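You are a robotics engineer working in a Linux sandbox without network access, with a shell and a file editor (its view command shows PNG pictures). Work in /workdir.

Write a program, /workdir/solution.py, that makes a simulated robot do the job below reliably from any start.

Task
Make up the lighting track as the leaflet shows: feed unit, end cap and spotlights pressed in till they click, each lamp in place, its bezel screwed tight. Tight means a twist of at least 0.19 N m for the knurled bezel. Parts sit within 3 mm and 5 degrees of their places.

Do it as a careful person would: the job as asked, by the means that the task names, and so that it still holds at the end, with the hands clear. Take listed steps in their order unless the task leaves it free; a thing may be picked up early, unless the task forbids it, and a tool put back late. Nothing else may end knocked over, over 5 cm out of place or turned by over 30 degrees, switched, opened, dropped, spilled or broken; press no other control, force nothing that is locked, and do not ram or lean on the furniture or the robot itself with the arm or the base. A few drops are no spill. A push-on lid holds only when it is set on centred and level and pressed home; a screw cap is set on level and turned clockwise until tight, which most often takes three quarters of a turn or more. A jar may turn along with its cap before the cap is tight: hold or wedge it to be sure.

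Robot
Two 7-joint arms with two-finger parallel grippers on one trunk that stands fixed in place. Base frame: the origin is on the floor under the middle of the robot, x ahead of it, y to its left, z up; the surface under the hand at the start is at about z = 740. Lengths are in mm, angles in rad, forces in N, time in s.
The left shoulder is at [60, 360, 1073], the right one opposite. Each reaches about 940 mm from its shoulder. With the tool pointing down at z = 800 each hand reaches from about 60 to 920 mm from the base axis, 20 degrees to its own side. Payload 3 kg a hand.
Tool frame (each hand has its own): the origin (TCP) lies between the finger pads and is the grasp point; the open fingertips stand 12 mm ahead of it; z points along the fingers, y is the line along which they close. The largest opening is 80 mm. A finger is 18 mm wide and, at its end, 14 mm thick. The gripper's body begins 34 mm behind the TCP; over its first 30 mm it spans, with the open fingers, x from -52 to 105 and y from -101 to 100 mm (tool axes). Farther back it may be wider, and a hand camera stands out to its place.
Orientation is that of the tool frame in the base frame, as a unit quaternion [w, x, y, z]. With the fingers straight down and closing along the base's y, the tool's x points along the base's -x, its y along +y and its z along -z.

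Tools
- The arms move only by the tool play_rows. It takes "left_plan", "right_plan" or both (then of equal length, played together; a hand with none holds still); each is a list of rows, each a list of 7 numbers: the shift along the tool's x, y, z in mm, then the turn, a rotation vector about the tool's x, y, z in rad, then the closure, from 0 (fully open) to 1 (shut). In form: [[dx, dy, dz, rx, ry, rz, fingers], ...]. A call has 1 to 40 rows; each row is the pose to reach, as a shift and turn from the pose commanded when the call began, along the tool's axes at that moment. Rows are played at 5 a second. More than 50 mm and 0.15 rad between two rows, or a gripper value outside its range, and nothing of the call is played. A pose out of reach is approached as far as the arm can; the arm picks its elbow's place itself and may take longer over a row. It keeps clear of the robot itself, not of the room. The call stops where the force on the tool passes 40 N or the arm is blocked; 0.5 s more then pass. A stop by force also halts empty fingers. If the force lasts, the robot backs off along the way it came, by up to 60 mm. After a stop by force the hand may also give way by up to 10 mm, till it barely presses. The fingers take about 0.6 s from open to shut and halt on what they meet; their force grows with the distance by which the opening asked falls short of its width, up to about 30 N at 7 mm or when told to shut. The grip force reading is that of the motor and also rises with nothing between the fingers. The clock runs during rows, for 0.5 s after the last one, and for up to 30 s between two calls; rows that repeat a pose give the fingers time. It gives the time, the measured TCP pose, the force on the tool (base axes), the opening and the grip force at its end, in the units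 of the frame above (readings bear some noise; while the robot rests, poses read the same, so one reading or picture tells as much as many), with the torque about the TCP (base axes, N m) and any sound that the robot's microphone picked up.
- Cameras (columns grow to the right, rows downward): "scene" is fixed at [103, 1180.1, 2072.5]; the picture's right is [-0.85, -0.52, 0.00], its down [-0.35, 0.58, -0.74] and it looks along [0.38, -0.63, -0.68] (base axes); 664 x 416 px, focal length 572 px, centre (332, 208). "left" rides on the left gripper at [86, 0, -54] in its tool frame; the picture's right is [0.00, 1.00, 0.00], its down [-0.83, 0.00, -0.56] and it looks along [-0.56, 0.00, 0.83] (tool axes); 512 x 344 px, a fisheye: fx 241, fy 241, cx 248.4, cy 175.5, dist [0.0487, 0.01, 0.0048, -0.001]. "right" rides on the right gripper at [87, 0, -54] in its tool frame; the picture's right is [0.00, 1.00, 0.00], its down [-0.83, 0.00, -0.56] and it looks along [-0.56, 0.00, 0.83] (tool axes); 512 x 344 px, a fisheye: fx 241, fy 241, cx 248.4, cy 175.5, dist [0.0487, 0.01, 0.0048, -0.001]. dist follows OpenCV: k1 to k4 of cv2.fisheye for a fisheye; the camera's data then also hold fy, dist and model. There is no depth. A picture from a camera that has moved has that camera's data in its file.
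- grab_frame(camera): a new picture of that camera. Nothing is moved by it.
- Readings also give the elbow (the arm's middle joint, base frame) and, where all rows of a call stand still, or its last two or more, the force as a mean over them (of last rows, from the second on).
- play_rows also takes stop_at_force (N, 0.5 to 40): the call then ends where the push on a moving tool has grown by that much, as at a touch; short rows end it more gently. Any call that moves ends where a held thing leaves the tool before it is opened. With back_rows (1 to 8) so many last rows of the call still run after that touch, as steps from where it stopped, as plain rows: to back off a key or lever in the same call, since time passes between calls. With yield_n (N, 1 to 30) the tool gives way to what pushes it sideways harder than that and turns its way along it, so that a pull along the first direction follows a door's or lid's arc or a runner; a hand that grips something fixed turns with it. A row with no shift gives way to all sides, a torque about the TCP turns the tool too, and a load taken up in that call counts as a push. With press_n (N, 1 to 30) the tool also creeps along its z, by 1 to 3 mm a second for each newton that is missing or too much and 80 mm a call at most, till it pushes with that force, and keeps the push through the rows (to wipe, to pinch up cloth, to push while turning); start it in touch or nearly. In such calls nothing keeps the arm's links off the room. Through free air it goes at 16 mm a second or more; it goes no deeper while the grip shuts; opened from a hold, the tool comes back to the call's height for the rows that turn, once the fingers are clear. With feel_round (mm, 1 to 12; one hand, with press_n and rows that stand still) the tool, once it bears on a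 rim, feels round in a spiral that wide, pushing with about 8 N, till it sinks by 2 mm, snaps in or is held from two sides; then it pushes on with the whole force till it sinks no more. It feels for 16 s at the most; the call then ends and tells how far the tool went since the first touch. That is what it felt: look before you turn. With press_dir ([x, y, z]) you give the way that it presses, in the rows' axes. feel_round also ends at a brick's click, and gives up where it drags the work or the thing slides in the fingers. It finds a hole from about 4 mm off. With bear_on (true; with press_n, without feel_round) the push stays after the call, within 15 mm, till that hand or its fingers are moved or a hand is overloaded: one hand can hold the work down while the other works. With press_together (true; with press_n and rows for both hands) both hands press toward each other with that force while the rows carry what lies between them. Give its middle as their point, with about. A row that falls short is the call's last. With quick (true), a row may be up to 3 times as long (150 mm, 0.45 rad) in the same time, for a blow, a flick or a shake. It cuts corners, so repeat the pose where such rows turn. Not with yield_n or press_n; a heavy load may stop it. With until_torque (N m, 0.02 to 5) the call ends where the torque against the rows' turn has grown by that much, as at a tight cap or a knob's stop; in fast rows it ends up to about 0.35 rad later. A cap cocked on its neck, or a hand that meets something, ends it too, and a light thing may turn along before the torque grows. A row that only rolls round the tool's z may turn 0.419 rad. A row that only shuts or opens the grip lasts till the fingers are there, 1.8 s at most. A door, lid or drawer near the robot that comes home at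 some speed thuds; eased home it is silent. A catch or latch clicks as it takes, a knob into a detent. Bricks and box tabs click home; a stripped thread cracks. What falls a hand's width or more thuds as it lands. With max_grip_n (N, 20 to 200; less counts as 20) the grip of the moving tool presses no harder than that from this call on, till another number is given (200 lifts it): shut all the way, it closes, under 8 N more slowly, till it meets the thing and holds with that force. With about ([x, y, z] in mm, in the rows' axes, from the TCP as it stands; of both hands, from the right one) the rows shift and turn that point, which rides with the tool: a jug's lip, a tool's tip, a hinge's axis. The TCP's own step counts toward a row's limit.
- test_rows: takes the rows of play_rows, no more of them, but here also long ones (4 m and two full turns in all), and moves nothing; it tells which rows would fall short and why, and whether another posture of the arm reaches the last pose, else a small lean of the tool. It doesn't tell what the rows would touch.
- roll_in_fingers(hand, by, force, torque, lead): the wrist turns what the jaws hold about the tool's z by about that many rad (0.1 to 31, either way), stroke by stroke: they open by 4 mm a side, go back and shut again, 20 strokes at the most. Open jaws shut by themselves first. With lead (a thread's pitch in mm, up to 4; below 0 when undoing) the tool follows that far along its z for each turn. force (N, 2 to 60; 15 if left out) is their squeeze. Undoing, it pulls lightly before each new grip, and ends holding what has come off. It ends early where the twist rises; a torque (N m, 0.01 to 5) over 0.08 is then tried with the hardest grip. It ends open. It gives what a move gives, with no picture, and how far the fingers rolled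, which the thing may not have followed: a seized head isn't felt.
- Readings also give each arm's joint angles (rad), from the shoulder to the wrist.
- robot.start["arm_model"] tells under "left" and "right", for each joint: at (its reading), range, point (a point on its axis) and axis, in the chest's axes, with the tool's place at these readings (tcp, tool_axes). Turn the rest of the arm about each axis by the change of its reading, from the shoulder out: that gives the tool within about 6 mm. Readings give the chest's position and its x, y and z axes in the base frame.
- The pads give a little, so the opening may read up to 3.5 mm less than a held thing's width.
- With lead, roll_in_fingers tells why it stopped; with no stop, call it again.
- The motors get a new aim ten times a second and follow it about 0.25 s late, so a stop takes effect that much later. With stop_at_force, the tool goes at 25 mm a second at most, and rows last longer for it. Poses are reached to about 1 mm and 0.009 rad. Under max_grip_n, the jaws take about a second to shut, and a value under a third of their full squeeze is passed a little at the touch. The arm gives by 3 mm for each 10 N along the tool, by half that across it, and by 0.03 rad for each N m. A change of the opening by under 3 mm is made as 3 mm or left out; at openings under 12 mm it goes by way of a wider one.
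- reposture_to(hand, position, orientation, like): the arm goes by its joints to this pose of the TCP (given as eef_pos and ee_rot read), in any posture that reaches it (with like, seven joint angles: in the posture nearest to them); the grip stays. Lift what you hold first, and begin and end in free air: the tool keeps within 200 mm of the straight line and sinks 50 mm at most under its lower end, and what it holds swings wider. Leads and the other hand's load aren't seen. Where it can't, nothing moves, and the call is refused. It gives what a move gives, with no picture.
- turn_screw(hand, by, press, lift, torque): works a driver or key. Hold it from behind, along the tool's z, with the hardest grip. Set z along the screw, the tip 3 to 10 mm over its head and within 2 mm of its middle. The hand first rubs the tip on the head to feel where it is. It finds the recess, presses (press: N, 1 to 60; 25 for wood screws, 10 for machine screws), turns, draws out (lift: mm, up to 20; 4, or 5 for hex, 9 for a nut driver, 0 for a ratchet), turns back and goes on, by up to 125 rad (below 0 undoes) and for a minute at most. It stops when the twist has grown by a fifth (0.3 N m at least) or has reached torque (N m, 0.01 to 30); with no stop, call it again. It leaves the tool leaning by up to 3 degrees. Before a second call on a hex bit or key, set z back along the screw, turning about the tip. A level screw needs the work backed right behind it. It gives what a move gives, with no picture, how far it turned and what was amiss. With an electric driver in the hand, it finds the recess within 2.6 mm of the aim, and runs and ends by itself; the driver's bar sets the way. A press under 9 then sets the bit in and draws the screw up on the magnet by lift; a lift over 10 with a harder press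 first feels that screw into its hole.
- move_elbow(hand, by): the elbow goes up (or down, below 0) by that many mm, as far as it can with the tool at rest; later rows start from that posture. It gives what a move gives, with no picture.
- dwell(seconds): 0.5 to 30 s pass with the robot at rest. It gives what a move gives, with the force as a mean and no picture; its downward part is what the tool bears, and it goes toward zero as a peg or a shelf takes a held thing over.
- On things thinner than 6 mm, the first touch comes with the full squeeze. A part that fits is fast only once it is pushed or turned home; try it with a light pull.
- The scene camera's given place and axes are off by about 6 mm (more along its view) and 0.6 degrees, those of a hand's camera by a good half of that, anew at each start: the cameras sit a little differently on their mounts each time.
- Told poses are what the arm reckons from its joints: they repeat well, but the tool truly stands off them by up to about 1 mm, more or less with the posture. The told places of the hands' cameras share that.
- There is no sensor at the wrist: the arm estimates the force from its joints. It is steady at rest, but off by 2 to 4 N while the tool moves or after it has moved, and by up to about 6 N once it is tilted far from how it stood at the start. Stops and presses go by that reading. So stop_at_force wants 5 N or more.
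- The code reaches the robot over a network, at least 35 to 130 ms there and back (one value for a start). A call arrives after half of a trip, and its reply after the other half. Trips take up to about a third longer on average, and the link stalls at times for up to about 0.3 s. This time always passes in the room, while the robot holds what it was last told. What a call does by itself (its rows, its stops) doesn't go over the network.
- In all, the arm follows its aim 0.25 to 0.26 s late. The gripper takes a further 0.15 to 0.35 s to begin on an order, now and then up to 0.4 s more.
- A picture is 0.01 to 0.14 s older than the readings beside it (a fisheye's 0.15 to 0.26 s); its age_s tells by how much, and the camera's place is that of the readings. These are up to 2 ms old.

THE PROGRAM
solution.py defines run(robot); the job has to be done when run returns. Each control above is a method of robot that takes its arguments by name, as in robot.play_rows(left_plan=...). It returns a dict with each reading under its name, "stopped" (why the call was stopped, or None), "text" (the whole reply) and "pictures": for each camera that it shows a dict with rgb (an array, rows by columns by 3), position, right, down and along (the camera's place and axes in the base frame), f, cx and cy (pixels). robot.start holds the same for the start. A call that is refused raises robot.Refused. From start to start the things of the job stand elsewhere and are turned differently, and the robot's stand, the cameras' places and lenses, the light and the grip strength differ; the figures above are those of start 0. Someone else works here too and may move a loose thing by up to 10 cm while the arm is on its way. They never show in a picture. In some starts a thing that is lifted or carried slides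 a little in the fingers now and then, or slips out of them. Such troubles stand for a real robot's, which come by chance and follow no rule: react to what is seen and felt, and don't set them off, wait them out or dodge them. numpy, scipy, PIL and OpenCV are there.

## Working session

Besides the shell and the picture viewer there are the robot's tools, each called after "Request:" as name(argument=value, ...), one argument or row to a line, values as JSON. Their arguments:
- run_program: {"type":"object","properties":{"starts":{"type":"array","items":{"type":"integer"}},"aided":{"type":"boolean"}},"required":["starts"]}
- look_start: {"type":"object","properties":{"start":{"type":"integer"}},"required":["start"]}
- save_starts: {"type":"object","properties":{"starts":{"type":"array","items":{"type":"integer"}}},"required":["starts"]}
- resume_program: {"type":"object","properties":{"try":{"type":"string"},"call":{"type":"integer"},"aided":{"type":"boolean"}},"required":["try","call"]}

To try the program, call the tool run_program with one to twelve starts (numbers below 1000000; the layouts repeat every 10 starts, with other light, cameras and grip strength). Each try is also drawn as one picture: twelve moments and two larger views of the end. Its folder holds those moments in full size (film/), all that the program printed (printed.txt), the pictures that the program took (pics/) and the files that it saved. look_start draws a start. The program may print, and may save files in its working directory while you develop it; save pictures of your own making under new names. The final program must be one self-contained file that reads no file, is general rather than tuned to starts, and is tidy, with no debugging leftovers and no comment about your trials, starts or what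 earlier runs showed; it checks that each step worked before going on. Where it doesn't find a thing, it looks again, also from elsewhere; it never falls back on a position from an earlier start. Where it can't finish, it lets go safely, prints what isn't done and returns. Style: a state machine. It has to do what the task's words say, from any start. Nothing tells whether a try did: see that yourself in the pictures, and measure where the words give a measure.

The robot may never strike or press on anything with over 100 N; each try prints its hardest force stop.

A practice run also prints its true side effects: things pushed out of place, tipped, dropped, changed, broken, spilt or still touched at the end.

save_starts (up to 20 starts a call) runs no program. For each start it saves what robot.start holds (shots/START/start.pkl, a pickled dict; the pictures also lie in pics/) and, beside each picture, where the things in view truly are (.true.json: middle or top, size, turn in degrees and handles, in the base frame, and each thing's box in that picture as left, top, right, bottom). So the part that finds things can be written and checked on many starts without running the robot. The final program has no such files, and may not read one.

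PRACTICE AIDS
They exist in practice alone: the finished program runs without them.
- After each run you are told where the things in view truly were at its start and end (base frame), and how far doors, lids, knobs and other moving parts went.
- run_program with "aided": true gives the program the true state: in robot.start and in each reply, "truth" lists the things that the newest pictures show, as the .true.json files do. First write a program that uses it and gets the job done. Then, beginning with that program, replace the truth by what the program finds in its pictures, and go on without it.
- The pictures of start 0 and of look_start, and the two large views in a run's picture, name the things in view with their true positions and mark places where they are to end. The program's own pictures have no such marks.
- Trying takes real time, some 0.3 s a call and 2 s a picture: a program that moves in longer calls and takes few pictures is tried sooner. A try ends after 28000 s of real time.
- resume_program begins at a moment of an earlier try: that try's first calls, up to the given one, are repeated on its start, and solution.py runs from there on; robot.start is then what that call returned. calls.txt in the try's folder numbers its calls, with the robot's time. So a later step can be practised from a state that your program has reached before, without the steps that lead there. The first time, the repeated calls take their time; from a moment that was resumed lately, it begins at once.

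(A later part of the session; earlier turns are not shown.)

```bash
cd /workdir && cat src/30_vision.py
```

```text
# ---------------------------------------------------------------------------- vision

ALIKE = {"white": ("white", "grey"), "grey": ("white", "grey", "black"), "black": ("black", "grey", "white", "gold", "wood")}
LENS_FIELD = 1.08                   # rad from its axis within which the fisheye gives a picture


def ramp(value, off, on):
    return np.clip((value - off) / (on - off), 0, 1)


def best_of(fits):
    """Of some (pose, score, ...) the one with the highest score."""
    return max(fits, key=lambda fit: fit[1], default=(None, 0.0))


def told_camera(picture):
    axes = np.array([picture["right"], picture["down"], picture["along"]], float).T
    return frame(picture["position"], Rotation.from_matrix(axes).as_matrix())


class View:
    """One picture of a hand camera, with the arm that took it."""

    def __init__(self, picture, arm):
        self.arm, self.tool, self.opening = arm, arm.pose, arm.opening
        self.told = told_camera(picture)
        self.focal = np.array([picture["f"], picture["fy"]])
        self.middle = np.array([picture["cx"], picture["cy"]])
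        self.bend = np.r_[np.asarray(picture["dist"], float)[::-1], 1.0]
        self.rgb = cv2.GaussianBlur(picture["rgb"].astype(np.float32), (0, 0), 0.6)
        self.size = np.array(self.rgb.shape[1::-1])
        grey = self.rgb.mean(2, keepdims=True)
        self.contrast = grey + 2 * cv2.GaussianBlur(self.rgb - grey, (0, 0), 0.8)
        self.colours = None

    # -- geometry

    @property
    def camera(self):
        return self.told @ self.arm.mount_error

    @property
    def eye(self):
        return self.camera[:3, 3]

    def project(self, points, camera=None):
        q = apply(inv(self.camera if camera is None else camera), points)
        radius = np.hypot(q[..., 0], q[..., 1]) + 1e-9
        angle = np.minimum(np.arctan2(radius, q[..., 2]), 1.5)
        return self.middle + self.focal * q[..., :2] * (angle * np.polyval(self.bend, angle ** 2) / radius)[..., None]

    def rays(self, pixels):
        q = (pixels - self.middle) / self.focal
        radius = norm(q, axis=1) + 1e-9
        table = np.linspace(0, 1.5, 300)
        angle = np.interp(radius, table * np.polyval(self.bend, table ** 2), table)
        return np.c_[q * (np.sin(angle) / radius)[:, None], np.cos(angle)] @ self.camera[:3, :3].T

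    def on_plane(self, pixels, z):
        rays = self.rays(pixels)
        return self.eye + rays * ((z - self.eye[2]) / np.minimum(rays[:, 2], -1e-3))[:, None]

    def covers(self, pixels, border=4):
        inside = ((pixels >= border) & (pixels < self.size - 1 - border)).all(-1)
        return inside & (norm((pixels - self.middle) / self.focal, axis=-1) < LENS_FIELD)

    def hand_depth(self, rays):
        return cast(PALM.solids[:1] + fingers(self.opening).solids, self.tool, self.eye, rays, 2.5)

    def shows(self, points, others=()):
        """Which points are in the picture and not behind the hand or other things."""
        rays = points - self.eye
        seen = self.covers(self.project(points)) & (self.hand_depth(rays) > 1)
        for thing in others:
            seen &= cast(thing.shape.solids, thing.pose, self.eye, rays, -0.3) > 0.995
        return seen

    def sample(self, image, pixels):
        """The image's values at the nearest pixels; 0 outside the picture."""
        at = np.clip(np.round(pixels).astype(int), 0, self.size - 1)
        return np.where(self.covers(pixels, 0), image[at[..., 1], at[..., 0]], 0)

    # -- colours

    def colour(self, name):
        """How well each pixel has a colour, from -1 to 1, judged against the table's wood."""
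        if self.colours is None:
            self.colours = self.sort_colours()
        return 2 * self.colours[name] - 1

    def sort_colours(self):
        pixels = grid(np.arange(0, self.size[0], 5), np.arange(0, self.size[1], 5))
        on_table = self.on_plane(pixels, TABLE)
        pixels = pixels[self.shows(on_table) & in_workspace(on_table, 70)]
        logs = np.log(cv2.GaussianBlur(self.rgb, (0, 0), 0.7) + 8)
        wood = logs[pixels[:, 1], pixels[:, 0]] if len(pixels) > 20 else logs[::5, ::5].reshape(-1, 3)
        warmth = wood[:, 0] - wood[:, 2]
        likely = (warmth > 0.22) & (warmth < 0.7)
        logs = logs - np.median(wood[likely] if likely.sum() > 20 else wood, 0)
        light, red, blue = logs.mean(2), logs[..., 0] - logs[..., 1], logs[..., 2] - logs[..., 1]
        tint = red + 0.25 * blue
        plain = ramp(np.abs(red + 0.5 * blue), 0.2, 0.12)
        neutral = ramp(blue, 0.07, 0.14) * plain
        return {"green": ramp(tint, -0.2, -0.4),
                "pink": ramp(tint, 0.12, 0.26) * ramp(blue, 0.0, 0.12),
                "orange": ramp(tint, 0.07, 0.14) * ramp(blue, -0.05, -0.2),
                "gold": ramp(blue, -0.1, -0.24) * ramp(np.abs(tint), 0.14, 0.08),
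                "white": neutral * ramp(light, -0.75, -0.4),
                "grey": neutral * ramp(light, -1.2, -0.9) * ramp(light, 0.35, 0.15),
                "black": np.maximum(neutral * ramp(light, -0.35, -0.55),
                                    ramp(light, -0.8, -1.1) * ramp(blue, -0.2, -0.05) * plain),
                "metal": ramp(blue, 0.04, 0.11) * plain,
                "wood": ramp(np.abs(blue), 0.16, 0.1) * ramp(np.abs(red), 0.14, 0.08) * ramp(light, -0.7, -0.5)}

    # -- edges

    def edges_of(self, shape, T, others):
        """The model's edge points that can be seen, with their pixels and the normals there."""
        edges = shape.edges(apply(inv(T), self.eye))
        points = apply(T, edges[:, :3])
        seen = self.shows(points, others) & (cast(shape.solids, T, self.eye, points - self.eye, -0.3) > 1)
        pixels = self.project(points[seen])
        along = self.project(apply(T, edges[seen, :3] + 0.5 * edges[seen, 3:])) - pixels
        along /= norm(along, axis=1, keepdims=True) + 1e-9
        return edges[seen, :3], pixels, along[:, ::-1] * [-1, 1]

    def nearest_edges(self, pixels, normals, reach):
        """The offset along each normal to the likeliest edge within reach, and its strength."""
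        steps = np.arange(-reach - 1, reach + 1.01, 0.5)
        spots = pixels[:, None] + steps[:, None] * normals[:, None]
        along = (normals[:, ::-1] * [-1, 1])[:, None]
        profile = np.mean([cv2.remap(self.contrast, (spots + k * along).astype(np.float32), None, cv2.INTER_CUBIC)
                           for k in (-1.5, 0, 1.5)], 0)
        slope = np.sqrt(((profile[:, 2:] - profile[:, :-2]) ** 2).mean(2))
        before, at, after = slope[:, :-2], slope[:, 1:-1], slope[:, 2:]
        offset = steps[2:-2] + 0.25 * (before - after) / np.minimum(before - 2 * at + after, -1e-9)
        strength = at * ((at >= before) & (at > after)) / (profile[:, 2:-2].mean(2) + 25)
        best = (np.minimum(strength, 0.2) * np.exp(-(steps[2:-2] / reach) ** 2)).argmax(1)
        rows = np.arange(len(pixels))
        return np.clip(offset[rows, best], -reach - 1, reach + 1), strength[rows, best]


def in_workspace(points, inset=0.0):
    low, high = np.array(WORKSPACE).T
    return ((points[..., :2] > low + inset) & (points[..., :2] < high - inset)).all(-1)


def nudged(T, pivot, axes, step):
    """T after a shift and a turn about a pivot, both given along some axes."""
    R = turn(*(axes @ step[3:6]))
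    return frame(pivot + axes @ step[:3] - R @ pivot, R) @ T


def fit_edges(views, shape, T, slack, others=(), reaches=(5, 3, 2, 2), axes=np.eye(3), pivot=None):
    """Lay a model's edges on those in the pictures.

    slack holds how far the pose may be off, as three shifts and three turns along axes.  Six
    more numbers also let the camera move on its mount.  Returns the pose, the share of its
    edges that the pictures bear out, and the camera's move.
    """
    slack = np.r_[slack, np.zeros(12 - len(slack))]
    free = np.nonzero(slack)[0]
    pivot = apply(T, shape.centre) if pivot is None else pivot
    step, support = np.zeros(12), 0.0

    def project(view, points, step):
        return view.project(apply(nudged(T, pivot, axes, step), points),
                            view.camera @ frame(step[6:9], turn(*step[9:])))

    for reach in reaches:
        slopes, gaps, strengths = [], [], []
        for view in views:
            points, _, normals = view.edges_of(shape, nudged(T, pivot, axes, step), others)
            if len(points):
                pixels = project(view, points, step)
                gap, strength = view.nearest_edges(pixels, normals, reach)
                slopes.append(np.stack([((project(view, points, step + 0.01 * slack * (np.arange(12) == k)) - pixels)
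                                         * normals).sum(1) / 0.01 for k in free], 1))
                gaps.append(gap)
                strengths.append(strength)
        if sum(map(len, gaps)) < 12:
            return T, 0.0, np.eye(4)
        slopes, gaps, strengths = np.vstack(slopes), np.concatenate(gaps), np.concatenate(strengths)
        change = np.zeros(len(free))
        for scale in np.array([1.0, 0.5, 0.3, 0.2, 0.2]) * reach:
            weight = ramp(strengths, 0.015, 0.1) / (1 + ((gaps - slopes @ change) / scale) ** 2)
            change = np.linalg.solve(slopes.T * weight @ slopes + np.eye(len(free)),
                                     slopes.T @ (weight * gaps) - step[free] / slack[free])
        step[free] += change * slack[free]
        support = np.mean(ramp(strengths, 0.015, 0.05) * ramp(np.abs(gaps - slopes @ change), 1.6, 0.8))
    return nudged(T, pivot, axes, step), support, frame(step[6:9], turn(*step[9:]))


def fit_held(view, shape, T):
    """The (pose, score) of a part between the pads that was gripped at T and may have slid or swung since."""
    axes, pivot = view.tool[:3, :3], view.tool[:3, 3]

    def amount_shown(pose):
        return 1 + len(np.unique(view.edges_of(shape, pose, ())[1] // 8, axis=0))

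    def fit(start, reaches, slid=True):
        slack = np.array((2.5, 0.7, 2.5, 0.01, 0.04, 0.05) if slid else (1.0, 0.5, 1.0, 0.005, 0.008, 0.02))
        slack[5] *= not shape.round
        pose, support, _ = fit_edges([view], shape, start, slack, (), reaches, axes, pivot)
        moved = norm(apply(pose, shape.centre) - apply(T, shape.centre)) + 25 * turn_between(shape, pose, T)
        return pose, support * ramp(amount_shown(pose) / expected, 0.1, 0.85) - slid * (0.08 + 0.001 * moved)

    expected = amount_shown(T)
    slides = np.vstack([grid([-8, -4, 0, 4, 8], [0], [-4, 0, 4, 8, 12], [0], np.arange(-2, 3) * 0.15, [0]),
                        grid([-3, 0, 3], [0], [0, 4], [0], [0], [] if shape.round else [-0.5, -0.25, 0.25, 0.5])])
    rough = sorted((fit(nudged(T, pivot, axes, slide), (6, 4)) for slide in slides), key=lambda each: -each[1])
    pose, score = best_of([fit(T, (6, 4, 3, 2, 2, 2), False)] + [fit(pose, (4, 3, 2, 2)) for pose, _ in rough[:10]])
    rounding = 0.3 if shape.round else 0.7          # by which the edges that face the camera stand back
    return shifted(pose, rounding * axes[:, 0]), score


def sweep(views, colour, inside, outside, places):
    """Of places (x, y, yaw) on the table, the pose where points inside have a colour and those outside don't."""
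    scores = np.zeros(len(places))
    cos, sin = np.cos(places[:, 2:]), np.sin(places[:, 2:])
    for view in views:
        pixels = grid(np.arange(view.size[1]), np.arange(view.size[0]))[:, ::-1]
        free = np.isinf(view.hand_depth(view.rays(pixels))).reshape(view.size[::-1])
        image = cv2.GaussianBlur(view.colour(colour) * free, (0, 0), 1.2)
        for points, sign in ((inside, 1), (outside, -1)):
            for x, y, z in points:
                at = np.c_[places[:, :1] + cos * x - sin * y, places[:, 1:2] + sin * x + cos * y, TABLE + z + 0 * cos]
                scores += sign * view.sample(image, view.project(at)) / len(points)
    x, y, yaw = places[scores.argmax()]
    return (x, y, yaw), scores.max() / 2 / len(views)


def around(place, span, step, swing, turn_step):
    shifts = np.arange(-span, span + 1e-6, step)
    return np.array(place) + grid(shifts, shifts, np.arange(-swing, swing + 1e-6, turn_step))


def on_table(place):
    return frame((place[0], place[1], TABLE), turn(z=place[2]))


def find_track(view):
    """The track's pose and the share of its edges that fit."""
    spots = grid(*[np.arange(a, b, 8.0) for a, b in WORKSPACE], [TABLE + TRACK_TOP])
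    spots = spots[view.sample(cv2.blur(view.colour("white"), (7, 7)), view.project(spots)) > -0.3]
    yaws = np.arange(0, np.pi, 0.07)
    places = np.c_[np.repeat(spots[:, :2], len(yaws), 0), np.tile(yaws, len(spots))]
    if not len(places):
        return None, 0.0
    inside = grid(np.linspace(-190, 190, 9), [-13, 13], [TRACK_TOP])
    outside = np.vstack([grid(np.linspace(-170, 170, 5), [-60, 60], [TRACK_TOP]), grid([-222, 222], [-8, 8], [TRACK_TOP])])
    place, _ = sweep([view], "white", inside, outside, places)
    fits = [fit_edges([view], TRACK, on_table(place) @ frame((along, across, 0), turn(z=flip)),
                      (15, 15, 3, 0, 0, 0.1), reaches=(6, 4, 3, 2))[:2]
            for flip in (0, np.pi) for along in (-10, 0, 10) for across in (-9, 0, 9)]
    return best_of(fits)


def find_leaflet(views):
    """The pose of the leaning sheet and how well it shows."""
    inside = grid(np.linspace(-198, 198, 7), [0], [10, 60, 150]) @ SHEET_LEAN.T
    outside = np.vstack([grid(np.linspace(-198, 198, 7), [-16], [0]), grid([-228, 228], [0], [10, 100, 150]) @ SHEET_LEAN.T])
    places = grid(np.arange(700, 1200, 14), np.arange(-400, 700, 16), np.arange(-0.8, 0.81, 0.08) - np.pi / 2)
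    place, _ = sweep(views, "white", inside, outside, places)
    place, score = sweep(views, "white", inside, outside, around(place, 24, 3, 0.1, 0.02))
    return on_table(place) @ frame(R=SHEET_LEAN), score


class Search:
    """Looks for one part in one picture.  Colour that other things explain counts only by doubt."""

    def __init__(self, view, part, others, doubt=0.0):
        self.view, self.shape, self.others, self.patch = view, part.shape, others, (None,)
        pixels = grid(np.arange(0, view.size[1], 2), np.arange(0, view.size[0], 2))[:, ::-1] + 0.5
        rays = view.rays(pixels)
        depth = np.where(view.covers(pixels, 0), view.hand_depth(rays), 0)
        alike = ~in_workspace(view.on_plane(pixels, TABLE))
        for thing in others:
            offset = thing.centre() - view.eye
            near = (rays @ offset) ** 2 > offset @ offset - (thing.shape.radius + 3) ** 2
            hit = cast(thing.shape.solids, thing.pose, view.eye, rays[near], 2.0)
            depth[near] = np.minimum(depth[near], hit)
            if thing.colour in ALIKE.get(part.colour, (part.colour,)):
                alike[near] |= np.isfinite(hit)

        def full_size(image):
            return image.reshape(-(-view.size[1] // 2), -1).repeat(2, 0).repeat(2, 1)[:view.size[1], :view.size[0]]

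        self.depth = full_size(depth)
        self.unexplained, self.fitting = (np.minimum(view.colour(part.colour), np.where(full_size(alike), most, 1))
                                          for most in (0.0, doubt))

    def seeds(self, z, count):
        """The points at height z where a patch of the part's colour is seen with the table around it."""
        view, step, radius = self.view, 4.0, self.shape.radius
        axes = [np.arange(a - 120, b + 120, step) for a, b in WORKSPACE]
        points = grid(*axes, [z])
        pixels = view.project(points)

        def spread(image, width):
            plan = view.sample(np.maximum(image, 0), pixels).reshape(len(axes[0]), -1).astype(np.float32)
            return cv2.GaussianBlur(plan, (0, 0), width / step).ravel()

        image = self.unexplained * (self.depth > 100)
        amount = ((spread(image, 0.4 * radius) - spread(image, 1.2 * radius)) * in_workspace(points)
                  * ramp(spread(view.colour("wood"), 1.2 * radius), 0.05, 0.25))
        found = []
        while len(found) < count and amount.max() > 0.1:
            found.append(points[amount.argmax()])
            amount[norm(points - found[-1], axis=1) < 1.2 * radius] = 0
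        return found

    def match(self, T, travel):
        """Slide the part's outline over the picture by up to travel.

        Returns scores of up to 1 for a square of pixels, the first of these and their spacing.
        """
        view, shape = self.view, self.shape
        centre = apply(T, shape.centre)
        middle, distance = view.project(centre), norm(centre - view.eye)
        nothing = np.zeros((1, 1)), middle, 1
        if not view.covers(middle, -30) or distance < shape.radius + 15:
            return nothing
        scale = view.focal[0] / distance
        stride = max(1, int(shape.radius * scale / 20))
        half, play = int(1.25 * shape.radius * scale / stride) + 4, int(np.ceil(travel * scale / stride))
        key = (*np.round(middle), stride, half, play)
        if self.patch[0] != key:
            steps = np.arange(-half - play, half + play + 1) * stride
            pixels = (np.round(middle) + grid(steps, steps)).reshape(len(steps), -1, 2)
            clear = view.sample(self.depth, pixels) > distance - 0.5 * shape.radius
            images = [(view.sample(image, pixels) * clear).astype(np.float32)
                      for image in (self.fitting, view.colour("metal"), self.unexplained)]
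            self.patch = key, images, view.rays(pixels[play:len(steps) - play, play:len(steps) - play].reshape(-1, 2))
        _, images, rays = self.patch
        depths = [cast(solids, T, view.eye, rays).reshape(2 * half + 1, -1)
                  for solids in (shape.solids[:shape.coloured], shape.solids[shape.coloured:])]
        whole = np.isfinite(np.minimum(*depths)).astype(np.uint8)
        coloured = whole * (depths[0] <= depths[1])
        grey = (whole - coloured) * (T[2, 2] < 0.9)         # that of an upright part may be in a slot
        if not (coloured + grey).any():
            return nothing
        rim = cv2.dilate(whole, np.ones((3, 3), np.uint8), iterations=max(2, int(5 * scale / stride))) - whole
        area = (coloured + grey).sum()
        scores = sum(cv2.matchTemplate(image, template.astype(np.float32), cv2.TM_CCORR) / 2
                     for image, template in zip(images, (coloured / area, grey / area, rim / -float(rim.sum()))))
        return scores, middle - play * stride, stride

    def slide(self, T, travel):
        """The pose after the best level shift of up to travel, and its score."""
        scores, first, stride = self.match(T, travel)
        pixel = first + stride * np.array(np.unravel_index(scores.argmax(), scores.shape))
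        centre = apply(T, self.shape.centre)
        return shifted(T, self.view.on_plane(pixel[None], centre[2])[0] - centre), float(scores.max())

    def judge(self, T, travel=12.0):
        """Refine a guess at a resting part; the pose and a score of up to 1."""
        T, _ = self.slide(T, travel)
        slack = (6, 6, 0, 0, 0, 0 if self.shape.round and abs(T[2, 2]) > 0.9 else 0.15)
        T, support, _ = fit_edges([self.view], self.shape, T, slack, self.others, reaches=(4, 3, 2, 2))
        return T, 0.6 * self.slide(T, 0)[1] + 0.4 * support

    def best(self, rests):
        """The best (pose, score) over all seeds and over rests, which are poses above x = y = 0."""
        guesses = []
        heights = np.array([apply(rest, self.shape.centre)[2] for rest in rests])
        for seed in self.seeds(np.median(heights), 4):
            for rest, height in zip(rests, heights):
                place = self.view.on_plane(self.view.project(seed)[None], height)[0]
                guesses.append(self.slide(shifted(rest, place - apply(rest, self.shape.centre)), 0.7 * self.shape.radius))
        guesses.sort(key=lambda guess: -guess[1])
        fits = [self.judge(T, 8) for T, score in guesses[:8] if score > max(0.15, guesses[0][1] - 0.15)]
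        return best_of(fits)


def upright_rests(shape):
    """The poses in which a part is supplied."""
    height = {FEED: BLOCK_TOP, BODY: BLOCK_TOP, CAP: 15.0}.get(shape, 0.0)
    yaws = [0.0] if shape.round else np.arange(0, 2 * np.pi if shape is CAP else np.pi, np.pi / 12)
    return [frame((0, 0, TABLE + height), turn(z=yaw)) for yaw in yaws]


def orientations(shape):
    """Rotations that cover all the ways in which a part can lie."""
    rotations = []
    for tilt in np.linspace(0, np.pi, 11):
        for way in np.linspace(0, 2 * np.pi, 1 + int(20 * np.sin(tilt)), endpoint=False):
            rotations += [turn(z=way) @ turn(x=tilt) @ turn(z=spin) for spin in np.arange(0, 2 * np.pi / shape.spins, np.pi / 6)]
    return rotations


class Sighting:
    """Finds how a part lies, whichever way that is, from pictures that were taken from several sides."""

    def __init__(self, views, part, others):
        self.views, self.shape, self.others = views, part.shape, others
        self.searches = [Search(view, part, others, 0.6) for view in views]

    def blob(self, near):
        """The point round a place where all pictures show a patch of the part's colour."""
        span = np.arange(-60, 61, 4.0)
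        points = grid(near[0] + span, near[1] + span, np.arange(TABLE + 12, TABLE + 165, 4.0))
        amounts = []
        for search in self.searches:
            view = search.view
            width = 0.3 * self.shape.radius * view.focal[0] / norm(near - view.eye)
            image = np.maximum(search.unexplained * (search.depth > 100), 0).astype(np.float32)
            amounts.append(view.sample(cv2.GaussianBlur(image, (0, 0), width), view.project(points)))
        return points[(np.mean(np.sqrt(amounts), 0) - norm(points[:, :2] - near[:2], axis=1) / 400).argmax()]

    def place(self, rotations, centre, travel):
        """For each rotation the (pose, score) of the best place round a centre, best first."""
        span = np.linspace(-travel, travel, 19 if travel > 10 else 11)
        points = centre + grid(span, span, span)
        pixels = [view.project(points) for view in self.views]
        results = []
        for R in rotations:
            T = frame(centre - R @ self.shape.centre, R)
            total = -0.02 * np.maximum(0, TABLE - lowest(self.shape, T) + centre[2] - points[:, 2])
            for search, at in zip(self.searches, pixels):
                scores, first, stride = search.match(T, 1.5 * travel)
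                index = np.clip(np.round((at - first) / stride).astype(int), 0, len(scores) - 1)
                total += scores[index[:, 0], index[:, 1]] / len(pixels)
            results.append((shifted(T, points[total.argmax()] - centre), total.max()))
        return sorted(results, key=lambda result: -result[1])

    def refine(self, T):
        """The pose after fitting outline and edges, and a score of up to 1."""
        shape = self.shape
        for step in (0.16, 0.08):
            turns = grid([-step, 0, step], [-step, 0, step], [0] if shape.round else [-step, 0, step])
            T = self.place([T[:3, :3] @ turn(*each) for each in turns], apply(T, shape.centre), 7)[0][0]
        slack = (4, 4, 4, 0.1, 0.1, 0 if shape.round else 0.1)
        T, support, _ = fit_edges(self.views, shape, T, slack, self.others, (4, 3, 2, 2), T[:3, :3])
        outline = np.mean([search.slide(T, 0)[1] for search in self.searches])
        return T, 0.6 * outline + 0.4 * support - 0.1 * ramp(self.overlap(T), 3, 12)

    def overlap(self, T):
        """How deep the part, but for its tongue, would be in other things."""
        skin = apply(T, self.shape.skin[self.shape.skin[:, 2] >= 0])
        return -min(thing.shape.distance(thing.pose, skin).min() for thing in self.others)

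    def best(self, near, likely=()):
        """The best (pose, score) round a place; likely poses are tried in any case."""
        shape, guesses = self.shape, []
        for T, _ in self.place(orientations(shape), self.blob(near), 0.65 * shape.radius)[:200]:
            if len(guesses) < 10 and all(turn_between(shape, T, other) > 0.5 for other in guesses) and self.overlap(T) < 12:
                guesses.append(T)
        fits = [self.refine(T) for T in guesses + [T for T in likely if norm(T[:2, 3] - near[:2]) < 100]]
        if fits:
            T = best_of(fits)[0]
            fits += [self.refine(nudged(T, apply(T, shape.centre), T[:3, :3], np.r_[0, 0, 0, np.pi * axis])) for axis in np.eye(3)]
        return best_of(fits)
```

```bash
cd /workdir && cat src/40_motion.py src/50_planning.py
```

```text
# ---------------------------------------------------------------------------- the arms

FULL_OPENING = 80.0
WRIST_BACK, WRIST_ASIDE, WRIST_RADIUS = 207.0, 88.0, 70.0     # the wrist joint, seen from the TCP
LONGEST_REACH = 713.0                                         # from the shoulder to the wrist
TOUCH = 6.0


class Setback(Exception):
    """A step that did not work."""


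def attitude(yaw, lean=(0.0, 0.0)):
    """The tool's axes when it is turned about the vertical and then leant about the base's x and y."""
    return turn(*lean) @ turn(z=yaw) @ DOWN


def tilt_of(T):
    return np.arccos(np.clip(-T[..., 2, 2], -1, 1))


class Arm:
    def __init__(self, robot, side):
        self.robot, self.side, self.reading = robot, side, robot.start
        model = robot.start["arm_model"][side]
        self.shoulder = np.add(robot.start["chest position"], model["point"][0])
        self.roll_range = np.sort(np.sign(model["axis"][-1][2]) * np.array(model["range"][-1]))
        self.lens = inv(self.pose) @ told_camera(robot.start["pictures"][side])
        self.mount_error = np.eye(4)
        self.closure = 0.0
        self.parked = False
        self.home = frame((400, 1.45 * self.shoulder[1], 1060), DOWN)
        self.sounds = []

    # -- readings

    def read(self, name):
        return self.reading[f"{self.side}_{name}"]

    @property
    def pose(self):
        return frame(self.read("eef_pos"), Rotation.from_quat(np.roll(self.read("ee_rot"), -1)).as_matrix())

    @property
    def opening(self):
        return self.read("gripper_width")

    def look(self):
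        return View(self.robot.grab_frame(camera=self.side)["pictures"][self.side], self)

    # -- what the arm can do; these take one tool pose or a stack of them

    def wrist(self, T):
        """Where the wrist joint is."""
        along = T[..., :3, 2]
        flange = T[..., :3, 3] - WRIST_BACK * along
        out = flange - self.shoulder
        out = out - along * (out * along).sum(-1, keepdims=True)
        return flange - WRIST_ASIDE * out / norm(out, axis=-1, keepdims=True)

    def bearing(self, T):
        out = T[..., :2, 3] - self.shoulder[:2]
        return np.arctan2(out[..., 1], out[..., 0])

    def roll(self, T):
        """About how far the last joint is turned."""
        yaw = np.arctan2(-T[..., 1, 0] - T[..., 0, 1], T[..., 1, 1] - T[..., 0, 0])
        return wrap(yaw - self.bearing(T) - self.roll_range.mean()) + self.roll_range.mean()

    def strain(self, T):
        """How awkward a pose is; inf where it is out of reach."""
        reach, roll, tilt = norm(self.wrist(T) - self.shoulder, axis=-1), self.roll(T), tilt_of(T)
        possible = ((reach < LONGEST_REACH) & (reach > 250) & (tilt < 1.1)
                    & (roll > self.roll_range[0] + 0.25) & (roll < self.roll_range[1] - 0.25))
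        stretch = 0.3 * ramp(LONGEST_REACH - reach, 28, 5) + 0.5 * ramp(LONGEST_REACH - reach, 5, 0)
        return np.where(possible, tilt + tilt ** 2 + 0.1 * np.abs(roll) + stretch, np.inf)

    def aimed(self, target, distance, roll=0.0, lean=0.0):
        """A tool pose from which the camera looks at a target, leant outward by more if it has to; or None."""
        bearing = self.bearing(frame(target))
        for angle in np.arange(lean, 0.9, 0.1):
            R = turn(z=bearing) @ turn(y=-angle) @ turn(z=roll) @ DOWN
            T = frame(target - R @ apply(self.lens, (0, 0, distance)), R)
            if np.isfinite(self.strain(T)):
                return T
        return None

    def glide(self, A, B, stride=40.0):
        """Poses that ease from A to B without winding the last joint past its stops."""
        ends = []
        for T in (A, B):
            axis = np.cross(-UP, T[:3, 2])[:2]
            ends.append(np.r_[T[:3, 3], self.bearing(T) + self.roll(T), axis * tilt_of(T) / (norm(axis) + 1e-12)])
        change = ends[1] - ends[0]
        count = int(np.ceil(1.5 * max(norm(change[:3]) / stride, (abs(change[3]) + norm(change[4:])) / 0.12, 1e-3)))
        share = np.arange(1, count + 1) / count
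        return [frame(p[:3], attitude(p[3], p[4:])) for p in ends[0] + np.outer(share ** 2 * (3 - 2 * share), change)]

    # -- moves

    def command(self, name, **arguments):
        try:
            self.reading = getattr(self.robot, name)(**arguments)
        except self.robot.Refused as refusal:
            raise Setback(f"the robot refused a move ({refusal})") from refusal
        self.sounds += [line for line in self.reading["text"].splitlines() if line.startswith("heard")]
        if "left the tool" in (self.reading["stopped"] or ""):
            raise Setback("it has slipped out of the fingers")
        return self.reading["stopped"]

    def heard(self, sound):
        return any(sound in line for line in self.sounds)

    def rows(self, poses):
        steps = inv(self.pose) @ np.array(poses)
        return {f"{self.side}_plan": [np.r_[step[:3, 3], turn_vector(step[:3, :3]), self.closure].tolist() for step in steps]}

    def short_rows(self, poses):
        """The numbers, from 1, of the poses that the arm would not reach if it went through them."""
        with suppress(self.robot.Refused):
            found = re.search(r"fall short: rows? ([\d, ]+)", self.robot.test_rows(**self.rows(poses))["text"])
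            if found:
                return [int(number) for number in re.findall(r"\d+", found[1])]
        return []

    def play(self, poses, **options):
        """One call with a row for each pose; returns why it stopped early, if it did."""
        return self.command("play_rows", **self.rows(poses), **options)

    def follow(self, poses):
        """Go through free air, in as many calls as it takes."""
        poses = list(poses) + [poses[-1]]
        while poses:
            count = 1
            while count < min(len(poses), 40) and angle_between(self.pose, poses[count]) < 2.0:
                count += 1
            stopped = self.play(poses[:count])
            if stopped:
                raise Setback(f"the {self.side} arm was stopped ({stopped})")
            poses = poses[count:]

    def move(self, T, stride=40.0):
        self.follow(self.glide(self.pose, T, stride))

    def settle(self, T, point=(0.0, 0.0, 0.0)):
        """Go to a pose, and work off by how much a point of the tool frame is left beside its place."""
        for _ in range(3):
            self.move(T, 15.0)
            if norm((apply(self.pose, point) - apply(T, point))[:2]) < 0.6:
                break

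    def lower(self, T, force=TOUCH, stride=2.0):
        """Go slowly to a pose below, stopping at a touch that is felt twice; how much too high it ends."""
        for _ in range(4):
            start = self.pose
            count = int(np.clip(np.ceil(norm(T[:3, 3] - start[:3, 3]) / stride), 1, 38))
            step = turn_vector(start[:3, :3].T @ T[:3, :3])
            poses = [frame(start[:3, 3] + share * (T[:3, 3] - start[:3, 3]), start[:3, :3] @ turn(*share * step))
                     for share in np.arange(1, count + 1) / count]
            if not self.play(poses + poses[-1:], stop_at_force=force) or start[2, 3] - self.pose[2, 3] < 1.5:
                break
        return self.pose[2, 3] - T[2, 3]

    def push(self, by, force):
        """Go up by that much, or down if below 0, till the push has grown by force; True if it has."""
        count = int(abs(by) / 1.5) + 1
        return bool(self.play([lifted(self.pose, by * k / count) for k in range(1, count + 1)], stop_at_force=force))

    def press(self, poses, force, **options):
        """Go through some poses while pushing down."""
        self.play(poses, press_n=force, press_dir=(-self.pose[2, :3]).tolist(), **options)

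    def twist(self, by, torque, lead):
        """Turn what is between the fingers; how far they went, and whether the torque stopped them."""
        stopped = self.command("roll_in_fingers", hand=self.side, by=by, force=30.0, torque=torque, lead=lead)
        return float(re.search(r"fingers rolled: -?([\d.]+)", self.reading["text"])[1]), "torque" in (stopped or "")

    def set_opening(self, opening, move=True):
        self.closure = float(np.clip(1 - opening / FULL_OPENING, 0, 1))
        if move:
            self.play([self.pose] * 3)
# ---------------------------------------------------------------------------- planning

HOVER = 70.0                        # height over a grasp from which the hand looks at the part
LOWEST_LOOK = 930.0                 # height of the TCP above which it clears a part that lies anywhere
PLAY = 16.0                         # how much wider than a part the fingers open
RELAY_COST = 1.5                    # of a stop on the table
ACROSS, LENGTHWISE = (0.0, np.pi), (-np.pi / 2, np.pi / 2)

# How parts are taken: the ways that the hand may face, the width between the pads, the stretch
# (sideways, height) that the pads can bear on, the best point for the TCP, and a cost.
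HOLDS = {FEED: [(ACROSS, 35.4, (-15, 15), (3, 27), (0, 0, 18), 0.0),
                (np.arange(6) * np.pi / 3, 17.5, (0, 0), (30, 42), (0, 0, 44), 0.2),    # the flats of the gland's nut
                (LENGTHWISE, 73.4, (-15, 15), (3, 27), (0, 0, 18), 0.5),
                (LENGTHWISE, 17.5, (0, 0), (30, 46), (0, 0, 44), 0.9)],
         BODY: [(np.arange(48) * np.pi / 24, 52.0, (0, 0), (63, 90), (0, 0, 81), 0.0)],
         CAP: [(ACROSS, 35.4, (-14, 14), (1, 12), (4, 0, 14), 0.0), (LENGTHWISE, 30.6, (-16, 16), (1, 12), (4, 0, 14), 0.0)],
         LAMP: [((0.0,), 38.0, (0, 0), (0, 31), (0, 0, 26), 0.0)],
         BEZEL: [((0.0,), 56.0, (0, 0), (0, 28), (0, 0, 18), 0.0)]}
# The axes that may point up when a part is set down on the table.
RESTS = {FEED: [(0, 0, 1), (0, 1, 0), (0, -1, 0)], BODY: [(0, 1, 0), (0, -1, 0)],
         CAP: [(0, 0, 1), (0, 1, 0), (0, -1, 0), (-1, 0, 0), (0, 0, -1)],
         LAMP: [(0, 0, 1), (1, 0, 0), (0, 0, -1)], BEZEL: [(0, 0, 1), (1, 0, 0), (0, 0, -1)]}


@lru_cache(maxsize=None)
def grips(shape):
    """All tool poses on a part, in its own frame, with their widths and costs."""
    tools, widths, costs = [], [], []
    for ways, width, sides, heights, point, cost in HOLDS[shape]:
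        face = grid(np.arange(sides[0], sides[1] + 1, 2), [0], np.arange(heights[0], heights[1] + 1) - point[2])
        step = 4.0 if shape is BODY else 2.5
        poses, extras = [], []
        for shift in grid(np.arange(-5, 6) * step, [0], np.arange(-13, 5) * step):
            for pitch in np.arange(-40, 40) * np.pi / 40:
                R = turn(y=pitch) @ DOWN
                under = (face - shift) @ R
                borne = face[(np.abs(under[:, 0]) < 7.5) & (under[:, 2] > -5) & (under[:, 2] < FINGERTIP - 1.5)]
                if len(borne) and np.ptp(borne, axis=0).max() >= 4:
                    poses.append(frame(shift, R))
                    extras.append(0.02 * norm(shift) + 0.5 * ramp(np.ptp(borne, axis=0).sum(), 11 + 0.3 * np.ptp(sides), 4))
        for way in ways:
            tools.append(frame(point, turn(z=way)) @ np.array(poses))
            widths.append(np.full(len(poses), width))
            costs.append(cost + np.array(extras))
    return np.concatenate(tools), np.concatenate(widths), np.concatenate(costs)


def upset(up):
    """By how many quarter turns a part is from upright, given the z of its own z."""
    return int(round(np.arccos(np.clip(up, -1, 1)) / (np.pi / 2)))


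def resting(shape, R, spot):
    """The pose with these axes at which a shape touches the table, its middle over a spot."""
    T = frame(spot - R @ shape.centre, R)
    return lifted(T, TABLE - lowest(shape, T))


def spread(width):
    return np.minimum(width + PLAY, FULL_OPENING)


def backed_off(tool, by):
    """A tool pose after a move that is as upward as it can be without brushing what is between the fingers."""
    way = UP - tool[2, 1] * tool[:3, 1]
    return shifted(tool, by * way / norm(way))


@dataclass
class Plan:
    arm: Arm
    grip: np.ndarray                # the tool's pose in the part's frame
    width: float
    goal: np.ndarray                # where the part is let go
    final: bool                     # True for its seat, False for a stop on the table
    cost: float


def over_table(arm, tools, openings):
    """The hand's distance from the table.  That of the fingers counts tenfold, for they may come close."""
    palm = (tools[..., 2, :3] @ PALM.hull.T).min(-1)
    tips = np.minimum(FINGERTIP * tools[..., 2, 2], 0) - 9 * np.abs(tools[..., 2, 0]) - (openings / 2 + 14) * np.abs(tools[..., 2, 1])
    height = tools[..., 2, 3] - TABLE
    return np.min([height + palm, 10 * (height + tips - 0.5), arm.wrist(tools)[..., 2] - WRIST_RADIUS - TABLE], 0)


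def hand_gap(arm, tool, opening, things, supports=(), least=2.0):
    """The hand's distance from things and the table, or anything under least.  The fingers may come close to supports."""
    gap, wrist = over_table(arm, tool, opening), arm.wrist(tool)[None]
    for thing in sorted(things, key=lambda thing: norm(thing.centre() - tool[:3, 3])):
        if gap < least:
            break
        gap = min(gap, gap_between(PALM, tool, thing.shape, thing.pose),
                  gap_between(fingers(round(opening)), tool, thing.shape, thing.pose) * (10 if thing in supports else 1),
                  thing.shape.distance(thing.pose, wrist)[0] - WRIST_RADIUS)
    return gap


class Scene:
    """What is known to stand where."""

    def __init__(self):
        self.track = Thing("track", TRACK, "grey", done=True)
        self.leaflet = Thing("leaflet", SHEET, "white")
        self.block = Thing("block", BLOCK, "wood")
        self.parts = leaflet_parts(self.track)

    def things(self, *but):
        return [thing for thing in [self.track, self.leaflet, self.block] + self.parts
                if thing.pose is not None and thing not in but]

    def place_block(self):
        """The block is where the parts stand that are supplied in it."""
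        standing = [part.pose for part in self.parts if part.shape in (FEED, BODY) and part.pose is not None]
        if standing:
            slots = np.array([apply(inv(standing[0]), pose[:3, 3]) for pose in standing])
            middle = apply(standing[0], (slots.min(0) + slots.max(0)) / 2)
            self.block.pose = frame((*middle[:2], TABLE), standing[0][:3, :3])

    def with_spotlights(self, *but):
        """The things as they will stand once the spotlights are on the track."""
        bodies = [part for part in self.parts if part.shape is BODY and not part.done]
        return self.things(*but, *bodies) + [replace(body, pose=lifted(body.seat(), 15)) for body in bodies]

    def free_spots(self, part, count):
        """Bare places on the robot's side of the track, the handiest first."""
        spots = grid(np.arange(500, 700, 20.0), np.arange(-300, 600, 20.0), [TABLE + 15])
        room = np.min([thing.shape.distance(thing.pose, spots) for thing in self.things(part)], 0) - part.shape.radius
        costs = (norm(spots - part.seat()[:3, 3], axis=1) + norm(spots - part.centre(), axis=1)) / 300 + 2 * ramp(room, 90, 40)
        costs[room < 40] = np.inf
        found = []
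        while len(found) < count and np.isfinite(costs.min()):
            found.append(spots[costs.argmin()])
            costs[norm(spots - found[-1], axis=1) < 55] = np.inf
        return found

    def path(self, arm, target, load=None, hold=None):
        """Poses from where the hand is to a target: straight if that is clear, else up, across and down."""
        things, start = self.things(load), arm.pose
        stride = 30.0 if load else 42.0

        def clear(tool):
            gaps = [hand_gap(arm, tool, arm.opening if load else FULL_OPENING * (1 - arm.closure), things, least=18)]
            if load:
                gaps += [gap_between(load.shape, tool @ hold, thing.shape, thing.pose) for thing in things]
                gaps.append(lowest(load.shape, tool @ hold) - TABLE - 25)
            return min(gaps) > 18

        def headroom(tool):
            return min(gap_between(load.shape, lifted(tool, by) @ hold, thing.shape, thing.pose, 3.0)
                       for by in (22, 40, 60) for thing in things)

        poses = arm.glide(start, target, stride)
        if all(map(clear, [start] + poses)):
            return poses
        aside = []
        if load and headroom(start) < 0:
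            aside = arm.glide(start, max((shifted(start, edge[:3]) for edge in circle(15, 3, 12)), key=headroom), 8.0)
            start = aside[-1]
        for height in np.arange(min(start[2, 3], target[2, 3]) + 10, 1090, 15):
            A, B = (lifted(T, max(0, height - T[2, 3])) for T in (start, target))
            poses = arm.glide(A, B, stride)
            if all(map(clear, [A, B] + poses)):
                return aside + arm.glide(start, A, stride) + poses + arm.glide(B, target, 20.0)
        raise Setback("there is no clear way")


class Planner:
    """Finds how one part is best brought to its seat among some things."""

    def __init__(self, scene, arms, part, things):
        self.scene, self.arms, self.part, self.things = scene, arms, part, things
        self.tools, self.widths, self.costs = grips(part.shape)
        self.poses = np.array(alike_poses(part.shape, part.pose) if part.shape.round else [part.pose])
        self.picks = {arm: self.strains(arm, self.poses, np.arange(len(self.tools))) for arm in arms}
        self.known = {}

    def strains(self, arm, poses, chosen):
        """How awkward some of the grips (rows) are at some poses of the part (columns)."""
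        tools = poses @ self.tools[chosen, None]
        strains = np.full(tools.shape[:2], np.inf)
        usable = tools[..., 2, 2] < -0.45
        tools, openings = tools[usable], (spread(self.widths[chosen, None]) * usable)[usable]
        costs = arm.strain(tools) + 0.01 * arm.strain(lifted(tools, 110))
        for bad in self.part.bad_tools:
            costs += 1.5 * ((norm(tools[:, :3, :3] - bad[:3, :3], axis=(1, 2)) < 0.5) & (norm(tools[:, :3, 3] - bad[:3, 3], axis=1) < 40))
        strains[usable] = np.where(over_table(arm, tools, openings) > 2, costs, np.inf)
        return strains

    def crowding(self, arm, tool, width, supports):
        """The cost of having the open hand at a pose and just above it."""
        key = (arm.side, width, *np.round(tool[:3, 3]), *np.round(50 * tool[:3, :3].ravel()))
            gap = hand_gap(arm, tool, spread(width), self.things, supports)
            if gap > 2:
                gap = min(gap, hand_gap(arm, backed_off(tool, 25), spread(width), self.things, supports))
            self.known[key] = 2 * ramp(gap, 14, 2) ** 2 if gap > 2 else np.inf

    def clearest(self, arm, k, poses, strains, supports, limit):
        """Of some poses of the part the one where grip k costs least, and that cost; (None, inf) if not under limit."""
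        best = None, np.inf
        for index in np.argsort(strains):
            if strains[index] >= limit:
                break
            cost = strains[index] + self.crowding(arm, poses[index] @ self.tools[k], self.widths[k], supports)
            if cost < limit:
                best, limit = (poses[index], cost), cost
        return best

    def fits(self, k):
        """Whether in grip k nothing but the pads touches the part."""
        if k not in self.known:
            self.known[k] = all(gap_between(solid, self.tools[k], self.part.shape, np.eye(4)) > 1.5
                                for solid in (PALM, fingers(round(self.widths[k] + 5))))
        return self.known[k]

    def leg(self, goals, extras, final, limit):
        """The cheapest way, under limit, to bring the part to one of some poses with extra costs; or None."""
        part, goals, best = self.part, np.array(goals), None
        supports = [part.host, part.needs] if final else []
        for arm in self.arms:
            least = self.costs + self.picks[arm].min(1)
            chosen = np.nonzero((least < limit) & ((tilt_of(self.tools) < 0.01) | (not (final and part.shape.round))))[0]
            places = self.strains(arm, goals, chosen) + extras
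            least, budget = least[chosen] + places.min(1), len(self.known) + 1500
            for row in np.argsort(least):
                k = chosen[row]
                if least[row] >= limit - 0.02 or len(self.known) > budget:
                    break
                spare = limit - self.costs[k]
                start, first = self.clearest(arm, k, self.poses, self.picks[arm][k], [self.scene.block], spare - places[row].min())
                goal, second = self.clearest(arm, k, goals, places[row], supports, spare - first if first < np.inf else 0)
                if second < np.inf and self.fits(k):
                    limit = self.costs[k] + first + second
                    best = Plan(arm, inv(part.pose) @ start @ self.tools[k], self.widths[k],
                                goal @ inv(start) @ part.pose, final, limit)
        return best

    def direct(self, limit=np.inf):
        """The best way to the seat in one go; or None."""
        part = self.part
        if part.shape.round:
            return self.leg(alike_poses(part.shape, lifted(part.seat(), 8)), 0.0, True, limit)
        goals = alike_poses(part.shape, part.seat())
        turned = [len(goals) > 1 and part.pose[2, 2] > 0.9 and goal[:3, 0] @ part.pose[:3, 0] < -0.5 for goal in goals]
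        return self.leg(goals, 2.0 * np.array(turned), True, limit)

    def stops(self, most):
        """Poses on the table that are upset by at most so much, each with its cost."""
        part, along = self.part, self.scene.track.pose[:3, :3]
        for up in RESTS[part.shape]:
            level = upset(up[2])
            R = turn(*np.cross(up, UP) * np.pi / 2) if level < 2 else turn(x=np.pi)
            yaws = np.arange(12) * np.pi / 6 if level == 1 or (level and part.shape is CAP) else [0.0]
            for rank, spot in enumerate(self.scene.free_spots(part, 3 if level else 8) if level <= most else []):
                for yaw in yaws:
                    yield resting(part.shape, turn(z=yaw) @ along @ R, spot), level, RELAY_COST + 0.05 * rank

    def relay(self, limit=np.inf, most=None):
        """The best way to a stop on the table from which the part gets on to its seat; or None."""
        part, best = self.part, None
        later = self.scene.with_spotlights(part) if part.shape.round else self.things
        for stop, level, cost in self.stops(upset(part.pose[2, 2]) if most is None else most):
            least = cost + level * (0.8 + RELAY_COST * part.shape.round)
            first = self.leg(alike_poses(part.shape, stop), 0.0, False, limit - least - 0.1)
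            if first:
                onward = Planner(self.scene, self.arms, replace(part, pose=stop, bad_tools=[]), later)
                rest = onward.best(limit - cost - first.cost, level - 1)
                if rest:
                    limit = first.cost + cost + rest.cost
                    best = replace(first, cost=limit)
        return best

    def best(self, limit=np.inf, most=None):
        """The first leg of the part's best way; or None."""
        plan = self.direct(limit)
        limit = plan.cost if plan else limit
        return (self.relay(limit, most) if limit > RELAY_COST else None) or plan


def early_plan(scene, arms, part):
    """A relay for a part that the spotlights will be in the way of; or None."""
    if part.pose is None or (part.reachable_at is not None and norm(part.reachable_at - part.centre()) < 10):
        return None
    plan, later = None, Planner(scene, arms, part, scene.with_spotlights(part)).best()
    if not later or later.cost > RELAY_COST + 0.9:
        plan = Planner(scene, arms, part, scene.things(part)).relay(later.cost - 0.6 if later else np.inf)
    if not plan:
        part.reachable_at = part.centre()
    return plan


def way_down(scene, arm, part, hold, skip):
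    """A plan that sets a held part down as it now hangs, on a bare spot; some spots are skipped."""
    held = replace(part, pose=arm.pose @ hold)
    goals = [resting(part.shape, held.pose[:3, :3], spot) for spot in scene.free_spots(held, 12)]
    goals = [goal for goal in goals if np.isfinite(arm.strain(goal @ inv(hold)))
             and min(gap_between(PALM, goal @ inv(hold), thing.shape, thing.pose) for thing in scene.things()) > 10]
    if not goals:
        raise Setback("there is no place to set it down")
    return Plan(arm, inv(hold), arm.opening, goals[skip % len(goals)], False, 0.0)
```

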